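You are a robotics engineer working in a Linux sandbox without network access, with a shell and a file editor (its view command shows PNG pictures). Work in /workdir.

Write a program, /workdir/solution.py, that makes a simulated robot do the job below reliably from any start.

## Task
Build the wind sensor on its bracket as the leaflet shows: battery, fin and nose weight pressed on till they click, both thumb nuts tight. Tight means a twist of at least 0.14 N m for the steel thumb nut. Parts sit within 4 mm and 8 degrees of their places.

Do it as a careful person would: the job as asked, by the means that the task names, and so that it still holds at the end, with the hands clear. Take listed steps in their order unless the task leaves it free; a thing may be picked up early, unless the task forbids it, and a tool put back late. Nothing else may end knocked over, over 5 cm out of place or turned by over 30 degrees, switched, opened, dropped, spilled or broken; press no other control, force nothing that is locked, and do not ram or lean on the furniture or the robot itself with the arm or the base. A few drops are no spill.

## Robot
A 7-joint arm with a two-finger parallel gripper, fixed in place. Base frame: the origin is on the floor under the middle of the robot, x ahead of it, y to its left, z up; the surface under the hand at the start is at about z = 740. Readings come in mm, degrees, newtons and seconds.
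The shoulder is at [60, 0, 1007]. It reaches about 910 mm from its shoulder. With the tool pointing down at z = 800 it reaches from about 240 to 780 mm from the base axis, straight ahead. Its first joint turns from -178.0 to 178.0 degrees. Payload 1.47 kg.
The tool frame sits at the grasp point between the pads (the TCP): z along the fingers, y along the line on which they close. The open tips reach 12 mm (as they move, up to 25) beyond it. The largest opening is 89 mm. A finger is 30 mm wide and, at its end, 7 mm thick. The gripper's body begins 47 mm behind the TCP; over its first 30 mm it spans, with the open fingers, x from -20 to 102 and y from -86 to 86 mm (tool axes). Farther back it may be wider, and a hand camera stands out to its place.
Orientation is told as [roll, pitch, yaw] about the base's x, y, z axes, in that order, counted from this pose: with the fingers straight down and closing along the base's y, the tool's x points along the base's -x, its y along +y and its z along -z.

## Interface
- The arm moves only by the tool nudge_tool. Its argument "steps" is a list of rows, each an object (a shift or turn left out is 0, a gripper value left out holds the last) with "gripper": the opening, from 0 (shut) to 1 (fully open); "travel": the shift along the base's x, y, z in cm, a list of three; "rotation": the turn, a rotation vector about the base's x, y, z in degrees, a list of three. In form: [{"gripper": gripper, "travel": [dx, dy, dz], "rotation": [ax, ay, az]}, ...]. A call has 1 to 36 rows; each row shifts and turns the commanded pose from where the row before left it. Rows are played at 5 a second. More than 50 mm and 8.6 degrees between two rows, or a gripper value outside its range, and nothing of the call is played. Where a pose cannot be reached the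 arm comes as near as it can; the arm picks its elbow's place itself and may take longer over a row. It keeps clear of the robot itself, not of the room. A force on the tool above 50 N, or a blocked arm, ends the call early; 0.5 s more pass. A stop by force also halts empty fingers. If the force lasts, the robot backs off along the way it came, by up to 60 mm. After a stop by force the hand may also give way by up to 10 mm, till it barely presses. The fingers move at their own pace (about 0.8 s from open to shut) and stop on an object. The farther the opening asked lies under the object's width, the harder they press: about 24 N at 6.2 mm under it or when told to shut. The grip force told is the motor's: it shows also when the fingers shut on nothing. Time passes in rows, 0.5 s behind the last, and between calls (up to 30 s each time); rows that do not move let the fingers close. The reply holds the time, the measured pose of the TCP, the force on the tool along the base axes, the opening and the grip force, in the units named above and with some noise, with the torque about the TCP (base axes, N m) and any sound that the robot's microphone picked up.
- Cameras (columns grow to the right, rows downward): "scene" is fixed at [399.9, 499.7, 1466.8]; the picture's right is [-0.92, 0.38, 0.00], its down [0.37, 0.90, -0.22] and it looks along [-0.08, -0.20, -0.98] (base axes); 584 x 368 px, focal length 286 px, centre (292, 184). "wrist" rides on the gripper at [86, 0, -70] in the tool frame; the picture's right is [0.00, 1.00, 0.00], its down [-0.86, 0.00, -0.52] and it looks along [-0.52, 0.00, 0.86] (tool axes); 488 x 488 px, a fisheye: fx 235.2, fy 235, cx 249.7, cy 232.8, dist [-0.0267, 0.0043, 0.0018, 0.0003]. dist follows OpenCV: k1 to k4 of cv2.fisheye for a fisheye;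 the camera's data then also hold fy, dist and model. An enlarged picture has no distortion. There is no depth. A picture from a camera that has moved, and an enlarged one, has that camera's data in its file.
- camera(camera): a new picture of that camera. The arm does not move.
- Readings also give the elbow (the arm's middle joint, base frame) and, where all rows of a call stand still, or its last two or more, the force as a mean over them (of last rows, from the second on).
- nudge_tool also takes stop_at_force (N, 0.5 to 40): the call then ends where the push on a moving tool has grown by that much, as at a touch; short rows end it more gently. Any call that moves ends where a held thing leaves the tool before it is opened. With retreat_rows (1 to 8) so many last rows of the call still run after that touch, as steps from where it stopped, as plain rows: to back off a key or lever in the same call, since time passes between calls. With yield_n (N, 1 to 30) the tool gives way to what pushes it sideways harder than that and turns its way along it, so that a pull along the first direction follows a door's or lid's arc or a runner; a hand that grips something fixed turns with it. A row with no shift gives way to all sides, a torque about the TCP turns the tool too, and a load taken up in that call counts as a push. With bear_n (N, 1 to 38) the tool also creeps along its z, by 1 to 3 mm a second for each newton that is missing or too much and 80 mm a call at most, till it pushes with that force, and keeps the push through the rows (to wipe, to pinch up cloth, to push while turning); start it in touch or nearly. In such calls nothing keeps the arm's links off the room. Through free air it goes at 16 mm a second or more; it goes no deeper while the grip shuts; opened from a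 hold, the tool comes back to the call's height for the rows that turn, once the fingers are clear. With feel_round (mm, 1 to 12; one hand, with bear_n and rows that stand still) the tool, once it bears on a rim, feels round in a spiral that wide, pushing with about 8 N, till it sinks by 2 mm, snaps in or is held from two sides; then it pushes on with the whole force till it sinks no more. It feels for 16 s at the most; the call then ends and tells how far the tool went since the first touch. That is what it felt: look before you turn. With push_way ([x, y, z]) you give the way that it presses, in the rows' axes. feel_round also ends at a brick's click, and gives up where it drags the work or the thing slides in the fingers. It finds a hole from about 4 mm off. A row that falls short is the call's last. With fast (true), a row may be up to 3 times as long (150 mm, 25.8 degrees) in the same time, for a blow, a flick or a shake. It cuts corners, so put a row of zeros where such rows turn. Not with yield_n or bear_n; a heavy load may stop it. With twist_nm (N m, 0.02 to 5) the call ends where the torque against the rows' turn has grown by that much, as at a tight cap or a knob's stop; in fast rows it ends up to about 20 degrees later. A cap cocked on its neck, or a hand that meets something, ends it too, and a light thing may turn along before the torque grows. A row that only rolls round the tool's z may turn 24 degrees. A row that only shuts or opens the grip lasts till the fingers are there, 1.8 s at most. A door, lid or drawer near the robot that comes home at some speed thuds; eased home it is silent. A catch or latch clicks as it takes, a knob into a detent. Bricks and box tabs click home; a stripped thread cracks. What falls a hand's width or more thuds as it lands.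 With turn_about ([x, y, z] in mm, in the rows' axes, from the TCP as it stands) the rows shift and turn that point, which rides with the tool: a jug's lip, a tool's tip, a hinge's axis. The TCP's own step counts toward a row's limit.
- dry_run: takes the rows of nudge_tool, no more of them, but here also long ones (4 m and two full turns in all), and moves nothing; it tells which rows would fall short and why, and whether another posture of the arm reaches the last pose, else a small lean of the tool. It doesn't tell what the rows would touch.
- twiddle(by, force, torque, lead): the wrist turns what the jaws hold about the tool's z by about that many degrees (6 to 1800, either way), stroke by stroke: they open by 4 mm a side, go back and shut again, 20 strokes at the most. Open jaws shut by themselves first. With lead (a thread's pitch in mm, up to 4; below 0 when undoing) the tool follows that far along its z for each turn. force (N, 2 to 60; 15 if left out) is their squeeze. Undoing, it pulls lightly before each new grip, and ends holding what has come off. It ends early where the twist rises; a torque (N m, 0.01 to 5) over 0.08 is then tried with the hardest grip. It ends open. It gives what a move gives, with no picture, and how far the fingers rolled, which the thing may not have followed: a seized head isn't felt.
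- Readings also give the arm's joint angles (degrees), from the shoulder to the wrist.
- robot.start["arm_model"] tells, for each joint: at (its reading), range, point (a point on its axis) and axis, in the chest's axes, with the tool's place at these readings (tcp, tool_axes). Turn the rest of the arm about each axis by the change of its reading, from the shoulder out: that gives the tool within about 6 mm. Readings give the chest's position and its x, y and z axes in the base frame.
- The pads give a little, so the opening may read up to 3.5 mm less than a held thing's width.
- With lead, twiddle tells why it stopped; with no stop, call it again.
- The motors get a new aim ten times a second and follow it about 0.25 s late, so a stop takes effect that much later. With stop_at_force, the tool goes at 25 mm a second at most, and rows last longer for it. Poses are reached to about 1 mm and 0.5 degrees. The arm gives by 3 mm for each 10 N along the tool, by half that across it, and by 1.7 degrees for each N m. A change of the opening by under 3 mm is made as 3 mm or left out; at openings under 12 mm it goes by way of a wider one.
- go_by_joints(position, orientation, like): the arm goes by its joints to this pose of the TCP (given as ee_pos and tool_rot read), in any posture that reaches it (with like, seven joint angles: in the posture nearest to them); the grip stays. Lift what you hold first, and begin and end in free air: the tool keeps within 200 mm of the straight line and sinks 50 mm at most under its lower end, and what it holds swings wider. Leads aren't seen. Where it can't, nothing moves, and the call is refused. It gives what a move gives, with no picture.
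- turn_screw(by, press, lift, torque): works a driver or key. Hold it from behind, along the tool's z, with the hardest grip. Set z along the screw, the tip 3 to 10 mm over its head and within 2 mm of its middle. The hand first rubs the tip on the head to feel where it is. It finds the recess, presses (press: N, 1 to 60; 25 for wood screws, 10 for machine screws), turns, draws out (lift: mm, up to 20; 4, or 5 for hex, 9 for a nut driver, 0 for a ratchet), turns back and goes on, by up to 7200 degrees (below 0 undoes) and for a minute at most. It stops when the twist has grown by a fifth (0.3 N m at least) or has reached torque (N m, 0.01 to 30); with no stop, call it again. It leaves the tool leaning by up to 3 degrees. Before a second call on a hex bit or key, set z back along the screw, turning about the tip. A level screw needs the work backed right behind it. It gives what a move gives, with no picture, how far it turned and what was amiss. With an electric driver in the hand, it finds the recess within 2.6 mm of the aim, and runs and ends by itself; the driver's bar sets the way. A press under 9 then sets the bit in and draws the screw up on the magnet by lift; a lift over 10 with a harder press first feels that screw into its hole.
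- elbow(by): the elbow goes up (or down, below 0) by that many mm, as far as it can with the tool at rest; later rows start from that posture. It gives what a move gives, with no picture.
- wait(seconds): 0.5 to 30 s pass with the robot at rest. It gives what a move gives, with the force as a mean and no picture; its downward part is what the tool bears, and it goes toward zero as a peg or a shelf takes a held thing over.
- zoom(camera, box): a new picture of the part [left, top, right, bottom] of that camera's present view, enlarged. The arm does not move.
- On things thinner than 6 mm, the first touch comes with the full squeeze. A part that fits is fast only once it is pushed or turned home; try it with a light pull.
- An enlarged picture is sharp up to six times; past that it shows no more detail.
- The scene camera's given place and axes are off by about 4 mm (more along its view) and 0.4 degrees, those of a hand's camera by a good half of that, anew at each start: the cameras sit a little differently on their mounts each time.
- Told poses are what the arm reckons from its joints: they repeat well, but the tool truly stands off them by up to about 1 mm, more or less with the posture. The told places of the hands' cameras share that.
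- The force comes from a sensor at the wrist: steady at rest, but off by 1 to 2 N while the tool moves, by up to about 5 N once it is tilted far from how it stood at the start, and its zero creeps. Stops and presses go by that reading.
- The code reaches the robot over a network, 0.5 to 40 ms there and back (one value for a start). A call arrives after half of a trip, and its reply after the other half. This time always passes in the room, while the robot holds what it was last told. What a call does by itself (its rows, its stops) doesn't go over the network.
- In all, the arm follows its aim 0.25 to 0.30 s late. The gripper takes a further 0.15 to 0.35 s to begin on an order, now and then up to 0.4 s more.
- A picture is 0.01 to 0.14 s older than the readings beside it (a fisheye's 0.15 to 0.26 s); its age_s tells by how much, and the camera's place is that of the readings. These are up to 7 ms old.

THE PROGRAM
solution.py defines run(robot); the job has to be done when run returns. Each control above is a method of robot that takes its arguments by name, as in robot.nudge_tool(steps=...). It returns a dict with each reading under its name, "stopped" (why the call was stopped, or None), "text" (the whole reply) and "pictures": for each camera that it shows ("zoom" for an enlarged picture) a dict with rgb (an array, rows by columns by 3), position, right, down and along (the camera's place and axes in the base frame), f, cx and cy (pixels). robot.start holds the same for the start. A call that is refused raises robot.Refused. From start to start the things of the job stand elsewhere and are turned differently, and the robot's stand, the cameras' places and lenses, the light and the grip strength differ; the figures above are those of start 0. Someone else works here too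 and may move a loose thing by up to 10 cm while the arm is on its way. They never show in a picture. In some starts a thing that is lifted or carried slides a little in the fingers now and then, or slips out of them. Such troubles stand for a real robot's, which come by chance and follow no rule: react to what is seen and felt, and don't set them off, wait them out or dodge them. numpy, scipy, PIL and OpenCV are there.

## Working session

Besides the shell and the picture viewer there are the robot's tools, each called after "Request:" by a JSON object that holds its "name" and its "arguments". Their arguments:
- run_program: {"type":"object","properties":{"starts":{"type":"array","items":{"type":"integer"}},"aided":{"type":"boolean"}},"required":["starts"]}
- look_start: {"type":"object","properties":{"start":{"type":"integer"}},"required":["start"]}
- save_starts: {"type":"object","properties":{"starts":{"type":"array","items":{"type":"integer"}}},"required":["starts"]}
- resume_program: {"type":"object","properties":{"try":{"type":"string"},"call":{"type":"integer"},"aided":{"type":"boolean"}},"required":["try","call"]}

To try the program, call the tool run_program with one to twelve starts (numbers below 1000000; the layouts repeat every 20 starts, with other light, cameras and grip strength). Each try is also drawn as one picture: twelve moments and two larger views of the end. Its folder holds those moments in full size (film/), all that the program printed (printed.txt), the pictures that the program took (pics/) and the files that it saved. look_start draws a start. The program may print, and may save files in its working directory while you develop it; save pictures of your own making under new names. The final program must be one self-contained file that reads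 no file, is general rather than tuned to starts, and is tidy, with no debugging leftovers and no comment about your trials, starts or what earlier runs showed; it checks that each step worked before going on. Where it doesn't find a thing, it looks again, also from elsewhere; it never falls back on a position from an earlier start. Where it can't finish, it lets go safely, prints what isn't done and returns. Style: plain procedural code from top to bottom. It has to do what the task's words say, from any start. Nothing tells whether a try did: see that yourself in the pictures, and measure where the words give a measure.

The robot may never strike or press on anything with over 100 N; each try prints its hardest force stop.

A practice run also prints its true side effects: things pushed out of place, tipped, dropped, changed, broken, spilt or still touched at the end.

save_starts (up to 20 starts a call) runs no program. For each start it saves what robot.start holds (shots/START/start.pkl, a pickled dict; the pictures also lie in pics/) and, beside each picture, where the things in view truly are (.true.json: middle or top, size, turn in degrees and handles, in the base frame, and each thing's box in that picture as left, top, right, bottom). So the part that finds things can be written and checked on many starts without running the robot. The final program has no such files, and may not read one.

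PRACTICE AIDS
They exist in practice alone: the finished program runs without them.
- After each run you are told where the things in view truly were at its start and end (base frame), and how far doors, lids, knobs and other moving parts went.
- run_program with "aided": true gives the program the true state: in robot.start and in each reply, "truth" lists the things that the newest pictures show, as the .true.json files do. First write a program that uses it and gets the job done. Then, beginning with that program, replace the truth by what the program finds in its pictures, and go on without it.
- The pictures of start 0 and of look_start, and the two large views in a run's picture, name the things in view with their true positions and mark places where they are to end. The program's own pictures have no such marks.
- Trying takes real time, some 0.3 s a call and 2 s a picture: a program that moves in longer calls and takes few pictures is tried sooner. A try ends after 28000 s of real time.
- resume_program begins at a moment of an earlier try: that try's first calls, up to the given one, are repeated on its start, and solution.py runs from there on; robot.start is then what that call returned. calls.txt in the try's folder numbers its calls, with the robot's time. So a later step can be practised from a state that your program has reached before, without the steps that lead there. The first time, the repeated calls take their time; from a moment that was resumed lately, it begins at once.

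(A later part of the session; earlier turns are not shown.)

```bash
cd /workdir/dev; cat e_hand.py; cat dbg.py
```

```text
from d_arm import *
# ---------------------------------------------------------------- measuring things

STANDING = (2, 2, 0.7, 0, 0, 4)
LOOSE = (3, 3, 3, 4, 4, 4)
HELD = (1.5, 1.5, 1.5, 4, 4, 4)
EDGE_ON = (0.3, 0.5, 0.5, 0.5, 0.5, 0.5)
SEEN, CLEARLY_SEEN = 0.6, 0.88


def kind_of(name):
    return name.rstrip(" 123")


def riders_of(base):
    """The parts that turn with the hub or the vane."""
    return [name for name, item in world.items() if item.base == base != "bracket"]


def others_than(*names):
    return [(item.model.solids, item.pose) for name, item in world.items() if name not in names]


def in_sight(points, T, *names):
    """The share of these points, on the named things, that nothing hides from the camera of a tool at T."""
    arm.lens.pose = T @ CAMERA
    near = [(solids, pose) for solids, pose in others_than(arm.held, *names) if norm(pose[:3, 3] - points[0]) < 330]
    return seen(arm.lens, points, near).mean()


def body_of(name):
    """Some points all over a thing."""
    item = world[name]
    return apply(item.pose, item.model.skin[::1 + len(item.model.skin) // 30])


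def put(name, pose):
    """Notes where a thing is now, with what rides on it."""
    for rider in riders_of(name):
        world[rider].pose = pose @ inverse(world[name].pose) @ world[rider].pose
    world[name].pose = pose


def carry_along():
    if arm.held:
        put(arm.held, arm.pose @ arm.in_hand)


def picture_of(name, margin=6.0):
    come_to_rest()
    carry_along()
    item = world[name]
    return snap(apply(item.pose, item.model.skin), margin)


def pivoted(T, frame, axis, angles):
    """The poses that T takes when it is turned by these angles about an axis of a frame."""
    return [frame @ turn(**{axis: angle}) @ inverse(frame) @ T for angle in angles]


def turns(frame, axis, angles):
    return pivoted(np.eye(4), frame, axis, angles)


def rest_of(model, T):
    """Of the ways in which a thing can rest, the number of the one nearest to a pose."""
    return int(np.argmax([rest[2, :3] @ T[2, :3] for rest in model.rests]))


def has_fallen(name):
    return rest_of(world[name].model, world[name].pose) > 0


def level_frame(model, rest):
    """The frame in the middle of a model that is level when it rests like this."""
    return shift(*model.skin.mean(0)) @ turn(*-rotvec(rest))


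def measure(name, views, spread, turnings=([np.eye(4)],), reach=8.0, enough=CLEARLY_SEEN, ways=np.eye(3)[:2], fewest=0, **options):
    """Fits a thing to views; tells whether it was seen. While the fit is poor, searches through one turning after the other.

    A turning is a list of moves to try on the thing, in its own axes.
    """
    item, firm = world[name], [rider for rider in riders_of(name) if rider != "fin"]
    others = others_than(name, *firm)
    riders = [(world[rider].model, inverse(item.pose) @ world[rider].pose) for rider in firm]
    model = SimpleNamespace(**{**vars(item.model), "riders": riders})
    best = fit(model, item.pose, views, spread, 3.0, others, **options)
    for moves in turnings:
        if best.support < enough:
            guesses = [start @ move for start in (best.pose, item.pose) for move in moves]
            found = search(model, guesses, views, spread, reach, others, ways, **options)
            best = found if (found.support - best.support) * found.count > 6 else best
    say('measure', name, views[0].n, offset(item.pose, best.pose), 'support %.2f' % best.support, best.count)  # DBG
    was_seen = best.support > SEEN and best.count >= fewest
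    if was_seen:
        put(name, best.pose)
    return was_seen


def label_side(T, view):
    """Which end of a battery at T has the lettering: 1 for its top, -1 for its bottom, 0 if the view doesn't tell."""
    for side, z in ((1, 32), (-1, 0)):
        points = apply(T, np.mgrid[-13:13:27j, -4:4:9j, z:z + 1].reshape(3, -1).T)
        if side * T[:3, 2] @ unit(view.pose[:3, 3] - points[0]) > 0.25 and seen(view, points).mean() > 0.9:
            blue, white = np.percentile(sample(view.rgb, project(view, points))[:, 0] + 8, (30, 92))
            return side if white > 1.45 * blue else -side
    return 0


def as_it_lies(model, T, views):
    """Corrects a loose part's pose: a battery's way up is told by its lettering, and a fallen part lies flat on the table."""
    if model is BATTERY and sum(label_side(T, view) for view in views) < 0:
        T = T @ shift(z=32) @ HEAD
    rest = rest_of(model, T)
    level = level_frame(model, model.rests[rest])
    frame, height = T @ level, TABLE + (model.rests[rest] @ level)[2, 3]
    if rest and model is not CUP and lean_of(frame) < 8 and frame[2, 3] < height + 1.5:
        return upright((*frame[:2, 3], height), yaw_of(frame)) @ inverse(level)
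    return T


def measure_on_table(name, views):
    """Measures a loose part, which may have been turned a little, or turned end for end; tells whether it was seen."""
    item = world[name]
    level = level_frame(item.model, item.model.rests[rest_of(item.model, item.pose)])
    spread = STANDING if lean_of(item.pose @ level) < 0.01 and item.model is not CUP else LOOSE
    turnings = [turns(level, "z", range(-12, 13, 3)), [turn(z=180)], turns(level, "z", range(0, 360, 6))]
    was_seen = measure(name, views, spread, turnings, about=level)
    item.pose = as_it_lies(item.model, item.pose, views)
    return was_seen


def find_in_hand():
    """Finds how the held part sits between the fingers now; tells whether it was seen."""
    item, views = world[arm.held], [picture_of(arm.held)]
    pads = inverse(item.pose) @ arm.pose @ shift(z=tip_of(arm.opening) - 5)
    turnings = [turns(pads, "y", range(-30, 31, 3))]
    if item.model is CUP:
        turnings += [turns(shift(*BOWL.centre), axis, range(-24, 25, 3)) for axis in "yxzy"]
    if item.model is VANE:
        turnings += [turns(np.eye(4), "z", np.arange(-21, 22, 1.5)), turns(pads, "y", np.arange(-21, 22, 1.5))]
        views.append(snap(apply(item.pose, BOSS)))
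    spread, enough = (EDGE_ON, SEEN) if item.model is FIN and arm.width < 10 else (HELD, CLEARLY_SEEN)
    was_seen = arm.opening > arm.width / 2 and measure(arm.held, views, spread, turnings, 8, enough, arm.pose[:3, [0, 2]].T, about=pads,
                                                       squeezed=views[0].tool if item.model is CUP else None)
    arm.in_hand = inverse(arm.pose) @ item.pose
    return was_seen


def measure_in_hand():
    if not find_in_hand():
        raise Trouble(f"the {arm.held} isn't seen in the hand")


def measure_base(base, focus=None, any_way=False):
    """Measures the bracket, or the hub or the vane with what rides on it, from where the hand is."""
    item, middle = world[base], shift(z=14)
    views = [] if focus is None else [snap(apply(item.pose, focus), 6)]
    if base == "bracket":
        return measure(base, views, (2, 2, 0.5, 0, 0, 0), reach=4, enough=0.75)
    fine, length = (1, 128) if base == "vane" else (3, 28)
    turnings = [[turn(z=yaw) @ nod for yaw in range(-span, span + 1, fine) for nod in turns(middle, "y", nods)]
                for span, nods in [(3, range(-6, 7, 2)), (30, (-3, 0, 3))] + any_way * [(180, [0])]]
    whole = snap(item.pose[:3, 3], length + 14) if any_way else picture_of(base, 14)
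    from_above = unit(whole.pose[:3, 3] - item.pose[:3, 3])[2] > 0.4
    return measure(base, [whole] + views, (0.8, 0.8, 0.6, 1, 1.5, 3 if from_above else 0.3), turnings[:3 * from_above], 1.25, 0.75,
                   fewest=100 * (base == "vane"), about=middle, axle=apply(world["bracket"].pose, AXLES[base]))


# ---------------------------------------------------------------- taking and leaving

def set_grip(opening):
    return play([arm.aim], opening)


def feel_to(T, force, step=2.0):
    """Goes straight toward T until it pushes with this force; gives the distance that is left."""
    play(between(arm.aim, T, step, 2), stop_at_force=force)
    return norm(arm.pose[:3, 3] - T[:3, 3])


def bear_down(force, rows=8, at=None, **options):
    """Pushes down with a force. The arm gives sideways under it, so the tool may be brought back to a pose."""
    return play([arm.aim if at is None else at] * rows, bear_n=float(np.clip(force + arm.idle_force[2], 1, 38)),
                push_way=[0, 0, -1], **options)


def hover(name, grip):
    set_grip(grip.opening)
    travel(world[name].pose @ grip.tool @ shift(z=-40))


def take_hold(name, grip):
    """From just over a thing, goes down to it and shuts the fingers on it."""
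    goal = world[name].pose @ grip.tool
    go_straight(goal @ shift(z=-28))
    if feel_to(goal, 6, 4) > 3:
        go_straight(goal @ shift(z=-40), 10)
        raise Trouble(f"the fingers met something on the way to the {name}")
    if arm.reply["stopped"]:
        go_straight(shift(z=1) @ arm.aim)
    arm.width = grip.width
    set_grip(0)
    if not max(2, grip.width - 5) < arm.opening < grip.width + 3 + 0.5 * abs(grip.askew):
        let_go()
        raise Trouble(f"the fingers missed the {name}")


def start_carrying(name, grip):
    arm.held, arm.in_hand = name, inverse(arm.pose) @ world[name].pose @ grip.tool @ inverse(grip.shut)


def let_go():
    carry_along()
    set_grip(max(arm.width, arm.opening) + 10)
    arm.held = arm.width = None
    feel_to(arm.aim @ shift(z=-40), 15, 8)
import pickle, time, os
VIEWS=[]; CALLS=[0]
def keep_view(view,reply,cam='zoom'):
    p=dict(reply["pictures"][cam]); p['rgb']=cv2.imencode('.png',np.asarray(p['rgb'],np.uint8))[1]; VIEWS.append(dict(pic=p,tool=arm.pose.copy(),opening=arm.opening,joints=arm.joints.copy(),mount=arm.mount.copy(),held=arm.held,in_hand=arm.in_hand,truth=reply.get('truth'),world={k:v.pose.copy() for k,v in world.items()}))
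    view.n=len(VIEWS)-1
    pickle.dump(VIEWS[-1],open('view%03d.pkl'%view.n,'wb')); VIEWS[-1]=None
np.set_printoptions(suppress=True,precision=2,linewidth=170)
class Logged:
    def __init__(s,r): s.r=r; s.start=r.start; s.Refused=r.Refused; s.f=open('log.txt','w'); s.t0=time.time()
    def __getattr__(s,k):
        def call(**a):
            try: rep=getattr(s.r,k)(**a); CALLS[0]+=1
            except s.Refused as e: print('# REFUSED',k,e,{x:np.round(y,1).tolist() for x,y in a.items() if x!="steps"},file=s.f,flush=True); raise
            short={x:((len(y),np.round(np.sum([r.get('travel',[0,0,0]) for r in y],0)*10,2).tolist(),np.round(np.sum([r.get('rotation',[0,0,0]) for r in y],0),2).tolist()) if x=='steps' else np.round(y,2).tolist() if not isinstance(y,str) else y) for x,y in a.items()}
            extra={x:y for x,y in rep.items() if x not in ('pictures','truth','text','time_s','ee_pos','tool_rot','wrist_force','moment','width','grasp_force','joint angles','elbow','chest position','chest axes') and y is not None and x[:6] not in('joints','stoppe') and 'times' not in x}; extra.update({'stopped':rep['stopped'][:70]} if rep.get('stopped') else {})
            words=[l for l in rep['text'].split('\n') if l.split(':')[0] not in rep and k!='zoom']
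            print(CALLS[0],k,short,'t',rep.get('time_s'),'real %d'%(time.time()-s.t0),*([len(VIEWS)] if k=='zoom' else [rep.get(x) for x in ('ee_pos','tool_rot','wrist_force','moment','width','grasp_force','joint angles')]),extra,' | '.join(words),file=s.f,flush=True)
            return rep
        return call
def say(*a):
    print('#',*a,file=arm.robot.f,flush=True)
def checkpoint(tag):
    a={k:v for k,v in vars(arm).items() if k not in('robot','reply')}
    w={n:{k:v for k,v in vars(i).items() if k!='model'} for n,i in world.items()}
    pickle.dump((a,w,CALLS[0],(table.spots,lost,table.tone,table.gain),[{k:v for k,v in vars(x).items()} for x in STEPS]),open(f'state_{tag}.pkl','wb')); say('checkpoint',tag,CALLS[0])
def restore(robot,run,tag):
    import glob
    a,w,CALLS[0],top,steps=pickle.load(open(glob.glob(f'/workdir/runs/{run.rstrip("/")}{"" if run[-1]=="/" else "*"}/state_{tag}.pkl')[0],'rb'))
    vars(arm).update(a); world.clear(); table.spots=np.unique(np.round(np.array(top[0])/20)*20,axis=0) if isinstance(top[0],list) else top[0]; table.tone=top[2]; table.gain=top[3] if len(top)>3 else 1; lost.update(top[1])
    for n,i in w.items(): world[n]=SimpleNamespace(model=LEAFLET if n=='leaflet' else KINDS[kind_of(n)][0],**i)
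    for x,y in zip(STEPS,steps): vars(x).update({k:v for k,v in y.items() if k not in('kind','base','seat','entry','rests_at','focus')})
    if robot: arm.robot=Logged(robot); note(robot.start); arm.aim=a['aim']
def from_truth(t):
    c,y=np.array(t['centre']),t['yaw']; foot=[c[0],c[1],t['foot_top_z'][0]]; n=t['name']
    if n=='wind cup': return 'cup',CUP,upright(c,y)@turn(y=-10.5)@turn(x=-90)@shift(-33,-5.5,-7)
    if n=='vane arm': return 'vane',VANE,upright(foot,y)@shift(-36)
    if n=='tail fin': return 'fin',FIN,upright(foot,y)@shift(-6,0,12)
    k,m={'bearing':('bearing',BEARING),'rotor hub':('hub',HUB),'nose weight':('nose',NOSE),'sensor battery':('battery',BATTERY),'steel thumb nut':('nut',NUT),'cup stand':('cup stand',CUP_STAND),'fin stand':('fin stand',FIN_STAND),'leaflet':('leaflet',LEAFLET)}[n]
    return k,m,upright(foot,y)
def seed0(robot):
    learn_arm(robot); arm.robot=Logged(robot); arm.mount=nudged(np.eye(4),[1.71,-0.52,1.24,0.07,-0.05,-0.31])
    world['bracket']=SimpleNamespace(model=BRACKET,pose=upright((530.5,347.7,740),-44.8)); world['leaflet']=SimpleNamespace(model=LEAFLET,pose=upright((709,602,740),-40))
    world['fin stand']=SimpleNamespace(model=FIN_STAND,pose=upright((772,163,740),-53))
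    for t in robot.start['truth']:
        k,m,T=from_truth(t)
        if k in('cup','bearing','nut'): k+=' %d'%(1+sum(n[:-2]==k for n in world))
        world[k]=SimpleNamespace(model=m,pose=T)
def told(name):
    t=[t for t in arm.robot.camera(camera='scene')['truth'] if name in t['name']]
    for x in t: say('truth',x['name'],apply(inverse(world['bracket'].pose),x['centre']),'yaw',wrap(x['yaw']-yaw_of(world['bracket'].pose)),'tilt',x['tilt'],x['foot_top_z'])
```

```bash
cd /workdir/dev; cat f_find.py
```

```text
from e_hand import *
# ---------------------------------------------------------------- finding things

CELL, SPAN = 2.0, 560
# Ranges of lightness, warmth and redness, as logarithms of ratios to the table's colour.
SHADES = {"grey": [(-1.0, 9), (-0.8, -0.11), (-9, 9)], "black": [(-9, -0.8), (-0.6, 0.15), (-9, 9)],
          "white": [(-0.55, 9), (-0.35, -0.08), (-9, 9)], "blue": [(-9, 9), (-9, -0.45), (-9, 9)],
          "brass": [(-9, 9), (0.2, 9), (-9, -0.12)], "wood": [(-9, 9), (0.2, 9), (-0.3, 0.3)],
          "red": [(-9, 9), (0.3, 9), (0.25, 9)]}
KINDS = {"bracket": (BRACKET, "grey black"), "cup stand": (CUP_STAND, "wood"),
         "fin stand": (FIN_STAND, "wood"), "fin": (FIN, "red"), "vane": (VANE, "grey"), "hub": (HUB, "grey"), "cup": (CUP, "black"),
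         "battery": (BATTERY, "blue"), "nose": (NOSE, "brass"), "nut": (NUT, "white"), "bearing": (BEARING, "grey blue")}
STANDS = ["cup stand", "fin stand"]
STANCES = [(490, 350, 15), (620, 280, 25), (330, 280, 20), (720, 230, 25)]
# What could be taken for a part of vivid colour; for the others it is anything but the fin and the nose.
LOOK_ALIKES = {"fin": ["leaflet"], "battery": ["leaflet", "bearing"], "nose": ["leaflet", "bracket"] + STANDS}
# A small round part fits all sorts of corners, so more of its edges have to be there.
CONVINCING = {"bearing": 0.87, "nut": 0.85, "nose": 0.82}
PALE_BODY = [(31, y, z) for y in range(-15, 16, 3) for z in (-54, -57, -60)]
table = SimpleNamespace(tone=None, gain=None, spots=np.zeros((0, 3)))
chance = np.random.default_rng(0)


def largest_part(mask):
    labels, count = ndimage.label(mask)
    return labels == np.bincount(labels.ravel(), minlength=2)[1:].argmax() + 1


def tone_of(rgb):
    """Lightness, warmth and redness."""
    return np.log(cv2.GaussianBlur(rgb, (0, 0), 0.7) + 8) @ np.array([[1 / 3, 1, 1], [1 / 3, 0, -2], [1 / 3, -1, 1]])


def shade_of(rgb):
    """The tone against the table's, made up for how much the camera washes colours out."""
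    return (tone_of(rgb) - table.tone) * [1, table.gain, table.gain]


def table_map(view):
    """Lays a wide view flat on the table: its colours, where the top is bare and where something lies on it."""
    eye, steps = view.pose[:3, 3], np.arange(-SPAN, SPAN, CELL)
    grid = np.stack(np.meshgrid(eye[0] + steps, eye[1] + steps, TABLE), -1)[:, :, 0]
    pixels = project(view, grid)
    shown = ndimage.binary_erosion(seen(view, grid.reshape(-1, 3)).reshape(grid.shape[:2])
                                   & (norm(pixels - view.middle) < 1.1 * view.f), iterations=3)
    rgb = sample(view.rgb, pixels)
    tone = tone_of(rgb)
    light = tone[..., 0]
    smooth = ndimage.maximum_filter(light, 7) - ndimage.minimum_filter(light, 7) < 0.16
    neutral = np.median(sample(tone_of(view.rgb), project(view, apply(view.tool, PALE_BODY))), 0)
    plain = largest_part(shown & smooth & (tone[..., 1] > neutral[1] + 0.04) & (light > np.percentile(light, 90) - 0.6))
    if plain.sum() * CELL ** 2 < 30000:
        return None
    table.tone = np.median(tone[plain], 0)
    table.gain = np.clip(0.2 / (table.tone[1] - neutral[1]), 1, 2)
    tone = shade_of(rgb)
    like = (norm(tone[..., 1:]) < 0.12) & (abs(tone[..., 0] + 0.1) < 0.42)
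    bare = largest_part(ndimage.binary_opening(shown & like))
    top = cv2.fillConvexPoly(np.zeros(bare.shape, np.uint8), cv2.convexHull(cv2.findNonZero(bare.astype(np.uint8))), 1)
    return SimpleNamespace(eye=eye, grid=grid, tone=tone, shown=shown, bare=bare, top=ndimage.binary_erosion(top, iterations=3))


def cells_of(chart, points):
    """Where points show on a table map, as its columns and rows."""
    ray = points - chart.eye
    return (ray[..., :2] * ((TABLE - chart.eye[2]) / ray[..., 2:].clip(max=-20)) + SPAN) / CELL


def outlines(placed_solids, to_pixels, shape):
    """A mask of the pixels that these solids, each list of them with its pose, hide in some picture."""
    mask = np.zeros(shape, np.uint8)
    for solids, T in placed_solids:
        for solid in solids:
            pixels = to_pixels(apply(T, skin([solid], norm(solid.hi - solid.lo) / 6))).clip(-5000, 5000)
            cv2.fillConvexPoly(mask, cv2.convexHull(np.round(pixels).astype(np.int32)), 1)
    return mask > 0


def covered(chart, placed_solids, margin=4.0):
    """The cells of a table map that these solids hide."""
    return ndimage.distance_transform_edt(~outlines(placed_solids, lambda points: cells_of(chart, points), chart.bare.shape)) * CELL <= margin


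def likeness(tone, kind):
    """How well each pixel has one of the shades of a kind of thing, from 0 to 1."""
    ranges = np.array([SHADES[shade] for shade in KINDS[kind][1].split()])[:, None, None]
    inside_by = np.minimum(tone - ranges[..., 0], ranges[..., 1] - tone) / [0.4, 0.12, 0.15]
    return (inside_by.min(-1).max(0) + 0.5).clip(0, 1)


def best_spots(chart, probes, spots, yaws):
    """For each yaw, the best of the spots for a thing whose probes, pairs of points and a map, should all score high."""
    found = []
    for yaw in yaws:
        score = 1
        for points, values in probes:
            cells = cells_of(chart, spots[:, None] + apply(turn(z=yaw), points))
            cells = np.round(cells).astype(int).clip(0, len(values) - 1)
            score = score * values[cells[..., 1], cells[..., 0]].mean(1)
        found.append((score.max(), upright(spots[score.argmax()], yaw)))
    return sorted(found, key=lambda pair: -pair[0])


def leaflet_pose(chart):
    """The leaflet is light along its foot and sides, and has bare table next to them."""
    foot = shift(*BOARD[:3, 3] * [1, 1, 0])
    probes = []
    for k, values in ((9, 1.0 * (chart.shown & ~chart.bare & (chart.tone[..., 0] > -0.4) & (chart.tone[..., 1] < 0))), (-9, 1.0 * chart.bare)):
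        for edge in ([line((-200, k, 0), (200, k, 0), 20)], [line((x, 10, 0), (x, 70, 0), 6) for x in (k - 210, 210 - k)]):
            probes.append((apply(inverse(foot) @ BOARD, np.vstack(edge)[:, :3]), cv2.GaussianBlur(values, (0, 0), 3.5)))
    border = ndimage.maximum_filter(probes[0][1], 9) * ndimage.maximum_filter(chart.bare, 9) > 0.3
    if not border[::3, ::3].any():
        return 0.0, None
    _, T = best_spots(chart, probes, chart.grid[::3, ::3][border[::3, ::3]], azimuth(chart.eye) - 90 + np.arange(-80, 81, 2))[0]
    score, T = best_spots(chart, probes, chart.grid[norm(chart.grid - T[:3, 3]) < 25], yaw_of(T) + np.arange(-3, 3.1, 0.5))[0]
    return score, T @ inverse(foot)


def yaws_of(model, rest):
    """The yaws to try for a thing that rests like this: the longer it is, the closer together."""
    size = np.ptp(apply(rest, model.skin)[:, :2], axis=0).max()
    return np.arange(0, max(model.symmetry if lean_of(rest) < 1 else 360, 1), np.clip(round(400 / size), 2, 10))


def coarse_poses(chart, model, values):
    """Scores and poses, best first, in which a thing would cover cells with high values."""
    rest = model.rests[0]
    points = apply(rest, model.skin)
    middle = np.r_[np.median(points[:, :2], 0), 0]
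    probes = [(chance.permutation(points)[:90] - middle, values)]
    size = np.ptp(points[:, :2], axis=0).max()
    stride = 1 + int(size / 100)
    cells = chart.grid[::stride, ::stride][ndimage.maximum_filter(values, 9)[::stride, ::stride] > 0.3]
    height, under_eye = chart.eye[2] - TABLE, np.r_[chart.eye[:2], TABLE]
    spots = cells + (under_eye - cells) * np.median(points[:, 2]) / height
    spots = spots[norm(spots - under_eye) < 1.15 * height]
    if not len(spots):
        return []
    around = np.mgrid[-1:1:40j, -1:1:40j, :1].reshape(3, -1).T * (size * 0.7 + 25) + np.median(points, 0)
    gap = cdist(around[:, :2], points[:, :2]).min(1)
    probes.append((around[abs(gap - 18) < 6][::3] - middle, 1 - 0.6 * values))
    return [(score, T @ shift(*-middle) @ rest) for score, T in best_spots(chart, probes, spots, yaws_of(model, rest))]


def poses_in_stand(chart):
    """Scores and poses, best first, of the fin either way round in its stand."""
    if "fin stand" not in world:
        return []
    stand = world["fin stand"].pose
    probes = [(apply(FIN.rests[0], FIN.skin[::5]), likeness(chart.tone, "fin") * chart.shown)]
    return [(score, T @ FIN.rests[0]) for score, T in best_spots(chart, probes, stand[None, :3, 3], yaw_of(stand) + np.array([0, 180]))]


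def wide_look(T):
    """Goes to T and maps the table from there; None where it can't."""
    try:
        travel(T)
    except Trouble:
        return None
    come_to_rest()
    reply = arm.robot.camera(camera="wrist")
    view = hand_view(reply["pictures"]["wrist"])
    keep_view(view, reply, "wrist")  # DBG
    chart = table_map(view)
    if chart:
        note_spots(chart)
    return chart


def note_spots(chart):
    """Adds to the spots of a lattice that have 30 mm of bare table all round."""
    spots = chart.grid[10:-10:10, 10:-10:10].reshape(-1, 3) - np.r_[chart.eye[:2] % 20, 0]
    room = sample(ndimage.distance_transform_edt(chart.bare) * CELL, cells_of(chart, spots))[:, 0]
    table.spots = np.unique(np.vstack([table.spots, spots[room > 30].round()]), axis=0)


def from_edge(points):
    """How far points lie within the edge of the table, at the least."""
    sides = ConvexHull(table.spots[:, :2]).equations
    return 30 - (points[..., :2] @ sides[:, :2].T + sides[:, 2]).max(-1)


def overlook(bearing, reach=490, height=350, lean=15):
    """A tool pose high over the table, on this bearing from the shoulder."""
    bearing = np.clip(bearing, 8 - SWING, SWING - 8)
    point = apply(upright(arm.shoulder * [1, 1, 0], bearing), [reach, 0, TABLE + height])
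    return tool_pose(point, bearing + 180, lean, bearing)


def overlooks(bearing):
    """Tool poses from which to look over the table about this bearing, the most promising first."""
    ways = sorted(itertools.product((0, -32, 32, -64, 64), STANCES), key=lambda way: STANCES.index(way[1]) + abs(way[0]) / 30)
    return [overlook(bearing + by + chance.uniform(-6, 6), *stance) for by, stance in ways if abs(bearing + by) < SWING + 16]


def pick_out(kind, chart, free):
    """Tries the likeliest place for a thing in an enlarged picture; gives the best fit there, or None."""
    model = KINDS[kind][0]
    values = cv2.GaussianBlur(likeness(chart.tone, kind) * free, (0, 0), 1.2)
    poses = poses_in_stand(chart) if kind == "fin" else coarse_poses(chart, model, values)
    if not poses or poses[0][0] < 0.25:
        return None
    (top, best), middle = poses[0], model.skin.mean(0)
    guesses = [T for score, T in poses if score > 0.75 * top and norm(apply(T, middle) - apply(best, middle)) < 30]
    view = snap(apply(best, model.skin), 12)
    spread = {"bracket": (2, 2, 3, 0.5, 0.5, 2), "cup": LOOSE}.get(kind, STANDING)
    found = search(model, guesses[:72], [view], spread, 10, others_than(), about=level_frame(model, model.rests[0]))
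    say('pick_out', kind, view.n, 1, '%.2f %.2f' % (top, found.support), found.count, len(guesses), found.pose[:3, 3], found.pose[2, :3])  # DBG
    return found


def survey(chart, names):
    """Looks on a table map for those of these things whose places aren't known. A cup may lie on its stand."""
    for kind, (model, _) in KINDS.items():
        wanted, misses = [name for name in names if kind_of(name) == kind and name not in world], 0
        known = others_than("cup stand") if kind == "cup" else others_than()
        free = wanted and chart.top & chart.shown & ~covered(chart, known)
        while wanted and misses < 3 and (found := pick_out(kind, chart, free)):
            free &= ~covered(chart, [(model.solids, found.pose)])
            if found.support > (0.55 if kind in ["bracket"] + STANDS else 0.65) and found.count > 20:
                world[wanted.pop(0)] = SimpleNamespace(model=model, pose=found.pose, base=None, support=found.support)
            else:
                misses += 1


def find(names, bearing):
    """Looks for the missing ones of these things from one place after another; tells whether all were found."""
    for T in overlooks(bearing):
        if any(name not in world for name in names) and (chart := wide_look(T)):
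            survey(chart, names)
    return all(name in world for name in names)


def look_alikes(kind):
    """The solids of the known things whose colour could be taken for that of a kind of part."""
    is_alike = lambda other: other in LOOK_ALIKES[kind] if kind in LOOK_ALIKES else other not in ("fin", "nose")
    return others_than(*(name for name in world if not is_alike(kind_of(name))))


def patches(chart, kind, lost_at):
    """The places of the patches that nothing known accounts for; first the compact ones of a part's colour near where it was lost."""
    coloured = (likeness(chart.tone, kind) > 0.5) & ~covered(chart, look_alikes(kind))
    strange = ~chart.bare & ~covered(chart, others_than(), 10)
    height, points = chart.eye[2] - TABLE, KINDS[kind][0].skin
    mask = ndimage.binary_opening((coloured | strange) & chart.shown & (from_edge(chart.grid) > 0))
    weight, size = mask * (0.2 + coloured), 0.8 * norm(points.std(0)) / CELL
    score = cv2.GaussianBlur(weight, (0, 0), size) - cv2.GaussianBlur(weight, (0, 0), 2.5 * size)
    peaks = (score == ndimage.maximum_filter(score, int(4 * size))) & (score > 0.02) & (norm((chart.grid - chart.eye)[..., :2]) < 1.2 * height)
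    spots = chart.grid[peaks] + (chart.eye - chart.grid[peaks]) * 12 / height
    return spots[np.argsort(-score[peaks] / (300 + norm((spots - lost_at)[:, :2])))]


def colour_map(view, kind):
    """How well each pixel has a part's colour; it is left open where something known may hide the part or mimic it."""
    ahead = lambda placed: [(solids, T) for solids, T in placed if (T[:3, 3] - view.pose[:3, 3]) @ view.pose[:3, 2] > 20]
    mimics, hides = (outlines(placed, lambda points: project(view, points), view.rgb.shape[:2])
                     for placed in (ahead(look_alikes(kind)) + view.blockers, ahead(others_than())))
    mimics = ndimage.binary_dilation(mimics, iterations=3)
    return np.where(mimics, 0.4, np.maximum(likeness(shade_of(view.rgb), kind), 0.4 * hides)).astype(np.float32)


def blot(values, middle, radius):
    """Some pixels of the patch of high values that has most of itself near a middle, counted from there."""
    mask = ndimage.binary_opening(values > 0.7, iterations=2)
    labels = ndimage.label(ndimage.binary_dilation(mask, iterations=8))[0][mask]
    pixels = np.argwhere(mask)[:, ::-1] - middle
    if not len(pixels):
        return np.zeros((1, 2))
    best = np.bincount(labels, np.exp(-(2 * norm(pixels) / radius) ** 2)).argmax()
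    return chance.choice(pixels[labels == best], 32)


def tumbled(kind, spot, views):
    """Poses of any sort near a spot in which a part would lie on its colour, and on all of it, in the views; best first."""
    model, maps = KINDS[kind][0], [colour_map(view, kind) for view in views]
    middle = model.skin.mean(0)
    points = chance.permutation(model.skin)[:90] - middle
    size = norm(points).max()
    scales = [view.f / norm(spot - view.pose[:3, 3]) for view in views]
    blots = [blot(values, project(view, spot), (size + 15) * scale) / scale for view, values, scale in zip(views, maps, scales)]

    def scores(rotations, places, blur):
        cloud = (rotations.as_matrix() @ points.T).transpose(0, 2, 1) + places[:, None]
        total = -(TABLE - 1 - cloud[..., 2].min(1)).clip(min=0) / 6
        for view, values, scale, b in zip(views, maps, scales, blots):
            pixels = project(view, cloud)
            a, b = np.float32((pixels - project(view, spot)) / scale), np.float32(b)
            gaps = ((a * a).sum(-1)[..., None] - 2 * a @ b.T).min(1) + (b * b).sum(1)
            total += sample(cv2.GaussianBlur(values, (0, 0), blur * scale), pixels).mean((1, 2))
            total += (1 / (1 + gaps / (4 + blur) ** 2)).mean(1)
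        return total

    rotations = Rotation.random(6000, random_state=chance)
    places = spot + chance.normal(size=(6000, 3)) * (4 + size / 5)
    places[:, 2] = TABLE - (rotations.as_matrix()[:, 2] @ points.T).min(1) + chance.exponential(6, 6000)
    kept = np.argsort(-scores(rotations, places, 4))[:120]
    for step in np.geomspace(7, 0.5, 18):
        each = np.repeat(kept, 20)
        jolts = chance.normal(size=(len(each), 6)) * step * (np.arange(len(each)) % 20 > 0)[:, None]
        rotations, places = Rotation.from_rotvec(jolts[:, 3:] / size) * rotations[each], places[each] + jolts[:, :3] / 2
        score = scores(rotations, places, 0.5 + step / 3)
        kept = 20 * np.arange(120) + score.reshape(120, 20).argmax(1)
    return [shift(*places[i]) @ turn(*rotations[i].as_rotvec(degrees=True)) @ shift(*-middle) for i in kept[np.argsort(-score[kept])]]


def is_convincing(kind, found, views, *ignored):
    """Whether a fit rests on enough of a part, well supported; and a part of vivid colour has to show it."""
    model = KINDS[kind][0]
    shown = sum(len(visible_edges(model, found.pose, view)) for view in views)
    if found.support < CONVINCING.get(kind, 0.72) or found.count < max(40, 0.35 * shown):
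        return False
    points = apply(found.pose, model.skin)
    tones = np.vstack([sample(shade_of(view.rgb), project(view, points[seen(view, points, others_than(*ignored))])) for view in views])
    return kind not in LOOK_ALIKES or likeness(tones[None], kind).sum() > 0.3 * len(tones)


def identify(kind, spot, views):
    """The pose of a part that lies near a spot in whatever way; None where the views don't show one."""
    model, guesses, others = KINDS[kind][0], tumbled(kind, spot, views), others_than()
    middle = model.skin.mean(0)
    fits = [fit(model, T, views, LOOSE, 3, others, about=shift(*middle)) for T in distinct(model, guesses, 14)]
    fits.append(refine(model, max(fits, key=lambda f: f.support), views, others))
    for rest in model.rests:
        centred = shift(*-apply(rest, middle) * [1, 1, 0]) @ rest
        level = [upright((*place[:2], TABLE), yaw) @ centred for place in (apply(guesses[0], middle), spot) for yaw in yaws_of(model, rest)]
        fits.append(search(model, level, views, LOOSE if model is CUP else STANDING, 10, others, about=level_frame(model, rest)))
        fits[-1].support += 0.03
    say('identify', kind, views[0].n, spot, ' '.join('%.2f' % f.support for f in fits))  # DBG
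    found = next((f for f in sorted(fits, key=lambda f: -f.support) if is_convincing(kind, f, views)), None)
    found and say('identified', '%.2f' % found.support, found.count, found.pose[:3, 3], found.pose[2, :3])  # DBG
    return found and as_it_lies(model, found.pose, views)
```

```bash
cd /workdir/dev; cat g_plan.py
```

```text
from f_find import *
# ---------------------------------------------------------------- grips

def grip_at(tool, width, cost, askew=0.0, about=np.eye(4)):
    """A grip; one that comes at the part askew, about an upright line, turns it square as it shuts."""
    return SimpleNamespace(tool=about @ turn(z=askew) @ inverse(about) @ tool, shut=tool, width=width, askew=askew,
                           opening=width + 13 + 0.8 * abs(askew), cost=cost + abs(askew) / 2)


def pinch(point, yaw, lean, width, cost=0.0, aside=None, askew=0.0):
    """A grip from above on the upright line through a point, with the pads reaching down to that point.

    The fingers close along yaw + 90 and lean about that line; their middle may be set aside.
    """
    aside = np.clip(lean / 3, -9, 9) if aside is None else aside
    lift = (15 - aside * np.sign(lean)) * abs(np.sin(np.radians(lean)))
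    tool = shift(*point) @ shift(z=lift) @ turn(z=yaw) @ POINTING_DOWN @ turn(y=lean) @ shift(aside, 0, -tip_of(width))
    return grip_at(tool, width, cost + abs(lean) / 5, askew, shift(*point))


def bite(grip, top):
    """How much of a part's upright middle line, up to this height, lies well between the pads."""
    points = apply(inverse(grip.shut), np.arange(0, top, 0.5)[:, None] * UP)
    return 0.5 * ((abs(points[:, 0]) < 13) & (points[:, 2] < tip_of(grip.width) - 0.5)).sum()


def across(frame, width, depth, cost, askew=0.0):
    """A grip that closes along a frame's y and comes along its z, till the tips are depth beyond its origin."""
    return grip_at(frame @ shift(z=depth - tip_of(width)), width, cost, askew, shift(*frame[:3, 3]))


def rim_grip(spin, lean, flip, depth=5.0):
    """A grip across a cup's rim, spun away from the line of its peg, and leaning away from the side of its mouth."""
    frame = shift(*BOWL.centre) @ turn(y=spin) @ turn(x=-90) @ turn(y=lean) @ turn(z=flip)
    return across(frame, 40, depth, abs(spin) / 10 + abs(wrap(lean, 180)) / 15 + (5 - depth) / 2)


def edge_grip(height, lean, flip, askew=0.0, depth=7.0):
    """A grip on the fin from edge to edge, where they run side by side."""
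    frame = shift(0.43 * height, 0, height) @ turn(y=23) @ turn(x=lean) @ POINTING_DOWN @ turn(z=90 + flip)
    return across(frame, 33, depth + abs(askew) / 4, 8 + abs(lean) / 20 + (7 - depth) / 2, askew)


def fallen_grips(kind):
    """Grips from all round, for a part that may lie anyhow."""
    product, circle_of = itertools.product, lambda step: range(-180, 180, step)
    if kind == "cup":
        return [rim_grip(spin, lean, flip, depth) for spin, lean, flip, depth
                in product(range(-60, 61, 12), [*circle_of(12), 177.7, -177.7], (0, 180), (5, 0, -1, -2)) if depth > 0 or abs(lean) > 150]
    if kind == "fin":
        return ([edge_grip(*way) for way in product((28, 34), circle_of(10), (0, 180), [0], (7, 1.3))]
                + [across(shift(x, 0, z) @ turn(y=lean) @ turn(z=flip), 4, depth, 7 - depth / 2) for (x, z), lean, flip, depth
                   in product([(4, 16), (12, 34), (18, 54), (15, 12), (21, 27)], circle_of(8), (0, 180), (10, 4))])
    lines = {"battery": [(upright((0, 0, 16), yaw), 22 + yaw % 180 / 6.4) for yaw in circle_of(90)],
             "vane": [(shift(x, 0, 6) @ turn(x=side), 11.8) for x in (30, 50) for side in circle_of(90)]}.get(kind)
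    if lines is None:
        z, width = {"bearing": (11, 22), "hub": (6.6, 56), "nut": (9.5, 27.8), "nose": (8, 20)}[kind]
        lines = [(upright((0, 0, z), yaw), width) for yaw in circle_of(15)]
    return [across(frame @ turn(y=lean), width, depth, (7 - depth) / 2)
            for (frame, width), lean, depth in product(lines, circle_of(9), (7, 3, 0, -3))]


def standing_grips(kind, fine):
    product = itertools.product
    yaws, leans = (range(0, 360, 6), range(-60, 61, 5)) if fine else (range(0, 360, 15), range(-40, 41, 8))
    if kind == "cup":
        angles = range(-60, 61, 6) if fine else range(-45, 46, 15)
        return [rim_grip(*way) for way in product(angles, angles, (0, 180))]
    if kind == "fin":
        skews = (0, -5, 5, -10, 10, -15, 15) if fine else (0,)
        return ([pinch((x, 0, z), yaw, lean, 4, (z - 16) / 5, askew=askew) for (x, z), yaw, lean, askew
                 in product([(4, 16), (9, 26), (14, 38), (16, 50)], (0, 180), range(-84, 85, 6), skews)]
                + [edge_grip(*way) for way in product((30, 36), range(-90, 91, 6), (0, 180), skews)])
    if kind == "battery":
        return [pinch((0, 0, 15), yaw, lean, 22 + yaw % 180 / 6.4, yaw % 180 / 90) for yaw, lean in product(range(0, 360, 90), leans)]
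    heights, top, width = {"bearing": ((13, 7, 2), 21, 22), "hub": ((15.5, 19), 28, 18), "vane": ((13.5, 18), 28, 20),
                           "nut": ((4.5, 1, 9), 15.5, 27.8), "nose": ((4, 1, 8), 15.5, 20)}[kind]
    grips = [pinch((0, 0, heights[0]), yaw, lean, width) for yaw, lean in product(yaws, leans)]
    if fine:
        grips += [pinch((0, 0, z), yaw, lean, width, 2 + heights.index(z) + 0.6 * max(0, abs(aside) - 9), aside) for z, yaw, lean, aside
                  in [*product(heights, range(0, 360, 10), range(-50, 51, 10), (-9, 0, 9)),
                      *product(heights, range(0, 360, 6), range(-15, 16, 5), (-11, 11))]]
    grips = [grip for grip in grips if bite(grip, top) >= 3]
    if kind == "vane":
        grips += [pinch((x, 0, 2), yaw, lean, 11.8, x / 15) for x, yaw, lean in product((28, 60), (0, 180), leans)]
    return grips


@functools.cache
def grips_for(kind, use):
    """The grips for a kind of part, cheapest first: to fit it, square ones to make it fast,
    plain ones, fine ones for tight places, or those for a fallen one."""
    if use == "fallen":
        grips = fallen_grips(kind)
    elif use == "square" and kind == "fin":
        grips = [pinch((2, 0, 14), yaw, lean, 4) for yaw in (0, 180) for lean in range(-40, 41, 4)]
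    elif use in ("fit", "square") and kind == "nut":
        grips = [pinch((0, 0, 4.5), yaw, lean, 27.8, 0.6 * abs(lean), 0) for yaw in range(0, 360, 15) for lean in range(-8, 9, 2)]
    else:
        grips = standing_grips(kind, use == "fine" or (use == "fit" and kind == "fin"))
    return sorted(grips, key=lambda grip: grip.cost)


# ---------------------------------------------------------------- planning

tried = collections.Counter()


def way_is_clear(way, opening, points):
    return bool(way) and all(clearance(*stop, opening, points) > 1 for stop in way[1::2] + way[-1:])


def stance(T, opening, points, lift=0.0):
    """How awkward it is for the arm to work at this pose, and its joint angles there. Infinite where it can't.

    The hand has to be able to draw back along its fingers, and to rise by lift.
    """
    best = np.inf, None
    for joints in postures(T) if hand_height(T, opening) > 0.3 else []:
        gap = clearance(T, joints, opening, points)
        cost = twistedness(joints) + max(0, 8 - gap) / 1.5 + 1.5 * max(0, 3.5 - gap)
        if gap > 1 and cost < best[0]:
            back, up = straight_way(T, joints, T @ shift(z=-40)), straight_way(T, joints, shift(z=lift) @ T)
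            if up and way_is_clear(back, opening, points):
                cost += max(0, 48 - min(joints[3], back[-1][1][3] + 5, up[-1][1][3] + 5)) / 5
                best = min(best, (cost, joints), key=lambda pair: pair[0])
    return best


def gap_after(name, v, points):
    """The room between a part and the points once it is shifted by v."""
    item = world[name]
    return -depth_in(item.model.solids, apply(inverse(shift(*v) @ item.pose), points)).max(initial=-25)


def level_shifts(name, lengths, points):
    """The level shifts of these lengths that a part is free to make."""
    tightest = min(gap_after(name, 0 * UP, points), 1) - 1
    for length in lengths:
        for v in (apply(turn(z=angle), [length, 0, 0]) for angle in range(0, 360 if length else 1, 30)):
            if all(gap_after(name, v * share + 2 * UP, points) > tightest for share in np.linspace(0, 1, length // 7 + 1)):
                yield v


def ways_out(name, points):
    """The shortest level shifts after which a part, which may lie under something, can be lifted."""
    item = world[name]
    points = points[norm(points - item.pose[:3, 3]) < norm(item.model.skin).max() + 160]
    now = gap_after(name, 0 * UP, points)
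    can_rise = lambda v: all(gap_after(name, v + z * UP, points) > min(now + z / 15 - 2, 3) for z in range(6, 61, 6))
    return (list(filter(can_rise, level_shifts(name, [0], points)))
            or list(itertools.islice(filter(can_rise, level_shifts(name, (15, 30, 45, 60), points)), 8)))


def way_out(T, joints, width, shifts, points):
    """The first of these shifts that the hand can follow as well, and then rise."""
    for v in shifts:
        aside = shift(*v + 2 * UP) @ T
        if way_is_clear(way_through(T, joints, between(T, aside, 8) + between(aside, shift(z=22) @ aside, 8)), width, points):
            return v
    return None


def best_grip(name, places, use, limit=np.inf, lift=20.0):
    """The cheapest grip with which a part can be taken where it lies and set in one of the places."""
    item, points, plan, known = world[name], obstacles(name), None, {}
    shifts = ways_out(name, obstacles(name, f"{name} stand"))
    for grip in grips_for(kind_of(name), use) if shifts and places else []:
        T = item.pose @ grip.tool
        if grip.cost >= limit - 0.3:
            break
        if (hand_height(T, grip.width) < 0.4 or all(hand_height(place @ grip.shut, grip.width) < 0.4 for place in places)
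                or len(places) == 1 and not postures(places[0] @ grip.shut)):
            continue
        cost, joints = stance(T, grip.opening, points)
        cost += grip.cost + 2 * tried[name, id(grip)]
        if cost < limit - 0.3:
            cost += 6 * (1 - in_sight(body_of(name), T @ shift(z=-40), name))
        out = way_out(T, joints, grip.width, shifts, points) if cost < limit - 0.3 else None
        for place in places if out is not None else []:
            key = np.round(place @ grip.shut, 2).tobytes()
            known[key] = known.get(key) or stance(place @ grip.shut, grip.width + 10, points, lift)
            if cost + known[key][0] < limit - 0.1:
                limit = cost + known[key][0]
                plan = SimpleNamespace(cost=limit, name=name, grip=grip, place=place, out=out)
    return plan


def spun(T, symmetry):
    """All the poses in which a thing looks as it does at T."""
    return [T @ turn(z=angle) for angle in range(0, 360, symmetry or 30)]


def remoteness(spots, points, room):
    """How ill spots suit as places for a part: they should be well within reach and the table's edge, with room from the points."""
    cramped = (room - cdist(spots[:, :2], points[:, :2]).min(1)).clip(min=0) / 6 + (100 - from_edge(spots)).clip(min=0) / 15
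    return cramped + abs(norm((spots - arm.shoulder)[:, :2]) - 500) / 60 + (abs(np.array([azimuth(spot) for spot in spots])) - 95).clip(min=0)


def best_drag(name):
    """The pose in which the shut fingers can bear on a part, and the shift that draws it to the best place; None where there is none."""
    item, points, best = world[name], obstacles(name), (np.inf, None)
    body = apply(item.pose, item.model.skin)
    middle, bearing = body.mean(0), azimuth(body.mean(0))
    shifts = np.array([v for v in level_shifts(name, (40, 80, 120), points) if from_edge(body + v).min() > 40]).reshape(-1, 3)
    costs = 3 * remoteness(middle + shifts, points[::5], 40) if len(shifts) else []
    for nearer, lean, yaw in itertools.product((0, 12, 24), range(0, 71, 7), (180, 0)):
        spot = body[np.argmax(body[:, 2] - norm(body - apply(upright(middle, bearing), [-nearer, 0, 0])))]
        T = tool_pose(spot, bearing + yaw, lean, bearing)
        T = T @ shift(15 * np.sign(T[2, 0]) * (lean > 0), 0, -tip_of(0))
        cost, joints = stance(T, 0, points, 20)
        for i in np.argsort(costs):
            if cost + nearer / 6 + costs[i] < best[0] and way_is_clear(straight_way(T, joints, shift(*shifts[i]) @ T), 0, points):
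                best = cost + nearer / 6 + costs[i], (T, shifts[i])
    return best[1]


def spare_places(name, rest, rise):
    """Poses just over the bare table, well within reach and away from the sensor, from which a part comes to rest."""
    item, spots = world[name], table.spots
    if name == "fin" and rest == 0:
        return [T @ shift(z=12) @ FIN.rests[0] for T in spun(world["fin stand"].pose, 180)] if "fin stand" in world else []
    points = np.vstack([obstacles(name)[::5], apply(world["bracket"].pose, SENSOR.skin)])
    costs = remoteness(spots, points, 90) + norm(spots - item.pose[:3, 3]) / 200
    rests = spun(item.model.rests[rest], item.model.symmetry if rest else 360)
    rise -= min(5, lowest(item.model, rests[0]))
    foot, chosen, places = apply(rests[0], item.model.skin[::7]) * [1, 1, 0], [], []
    for spot in spots[np.argsort(costs)[:300]]:
        if len(chosen) < 3 and all(norm(spot - other) > 80 for other in chosen):
            poses = [upright(spot, yaw) @ shift(*-foot.mean(0)) for yaw in range(0, 360, 30)]
            poses = [shift(z=rise) @ T @ R for T in poses if cdist(apply(T, foot), spots).min(1).max() < 30
                     and cdist(apply(T, foot)[:, :2], points[:, :2]).min() > 30 for R in rests]
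            chosen, places = chosen + [spot] * bool(poses), places + poses
    return places
```

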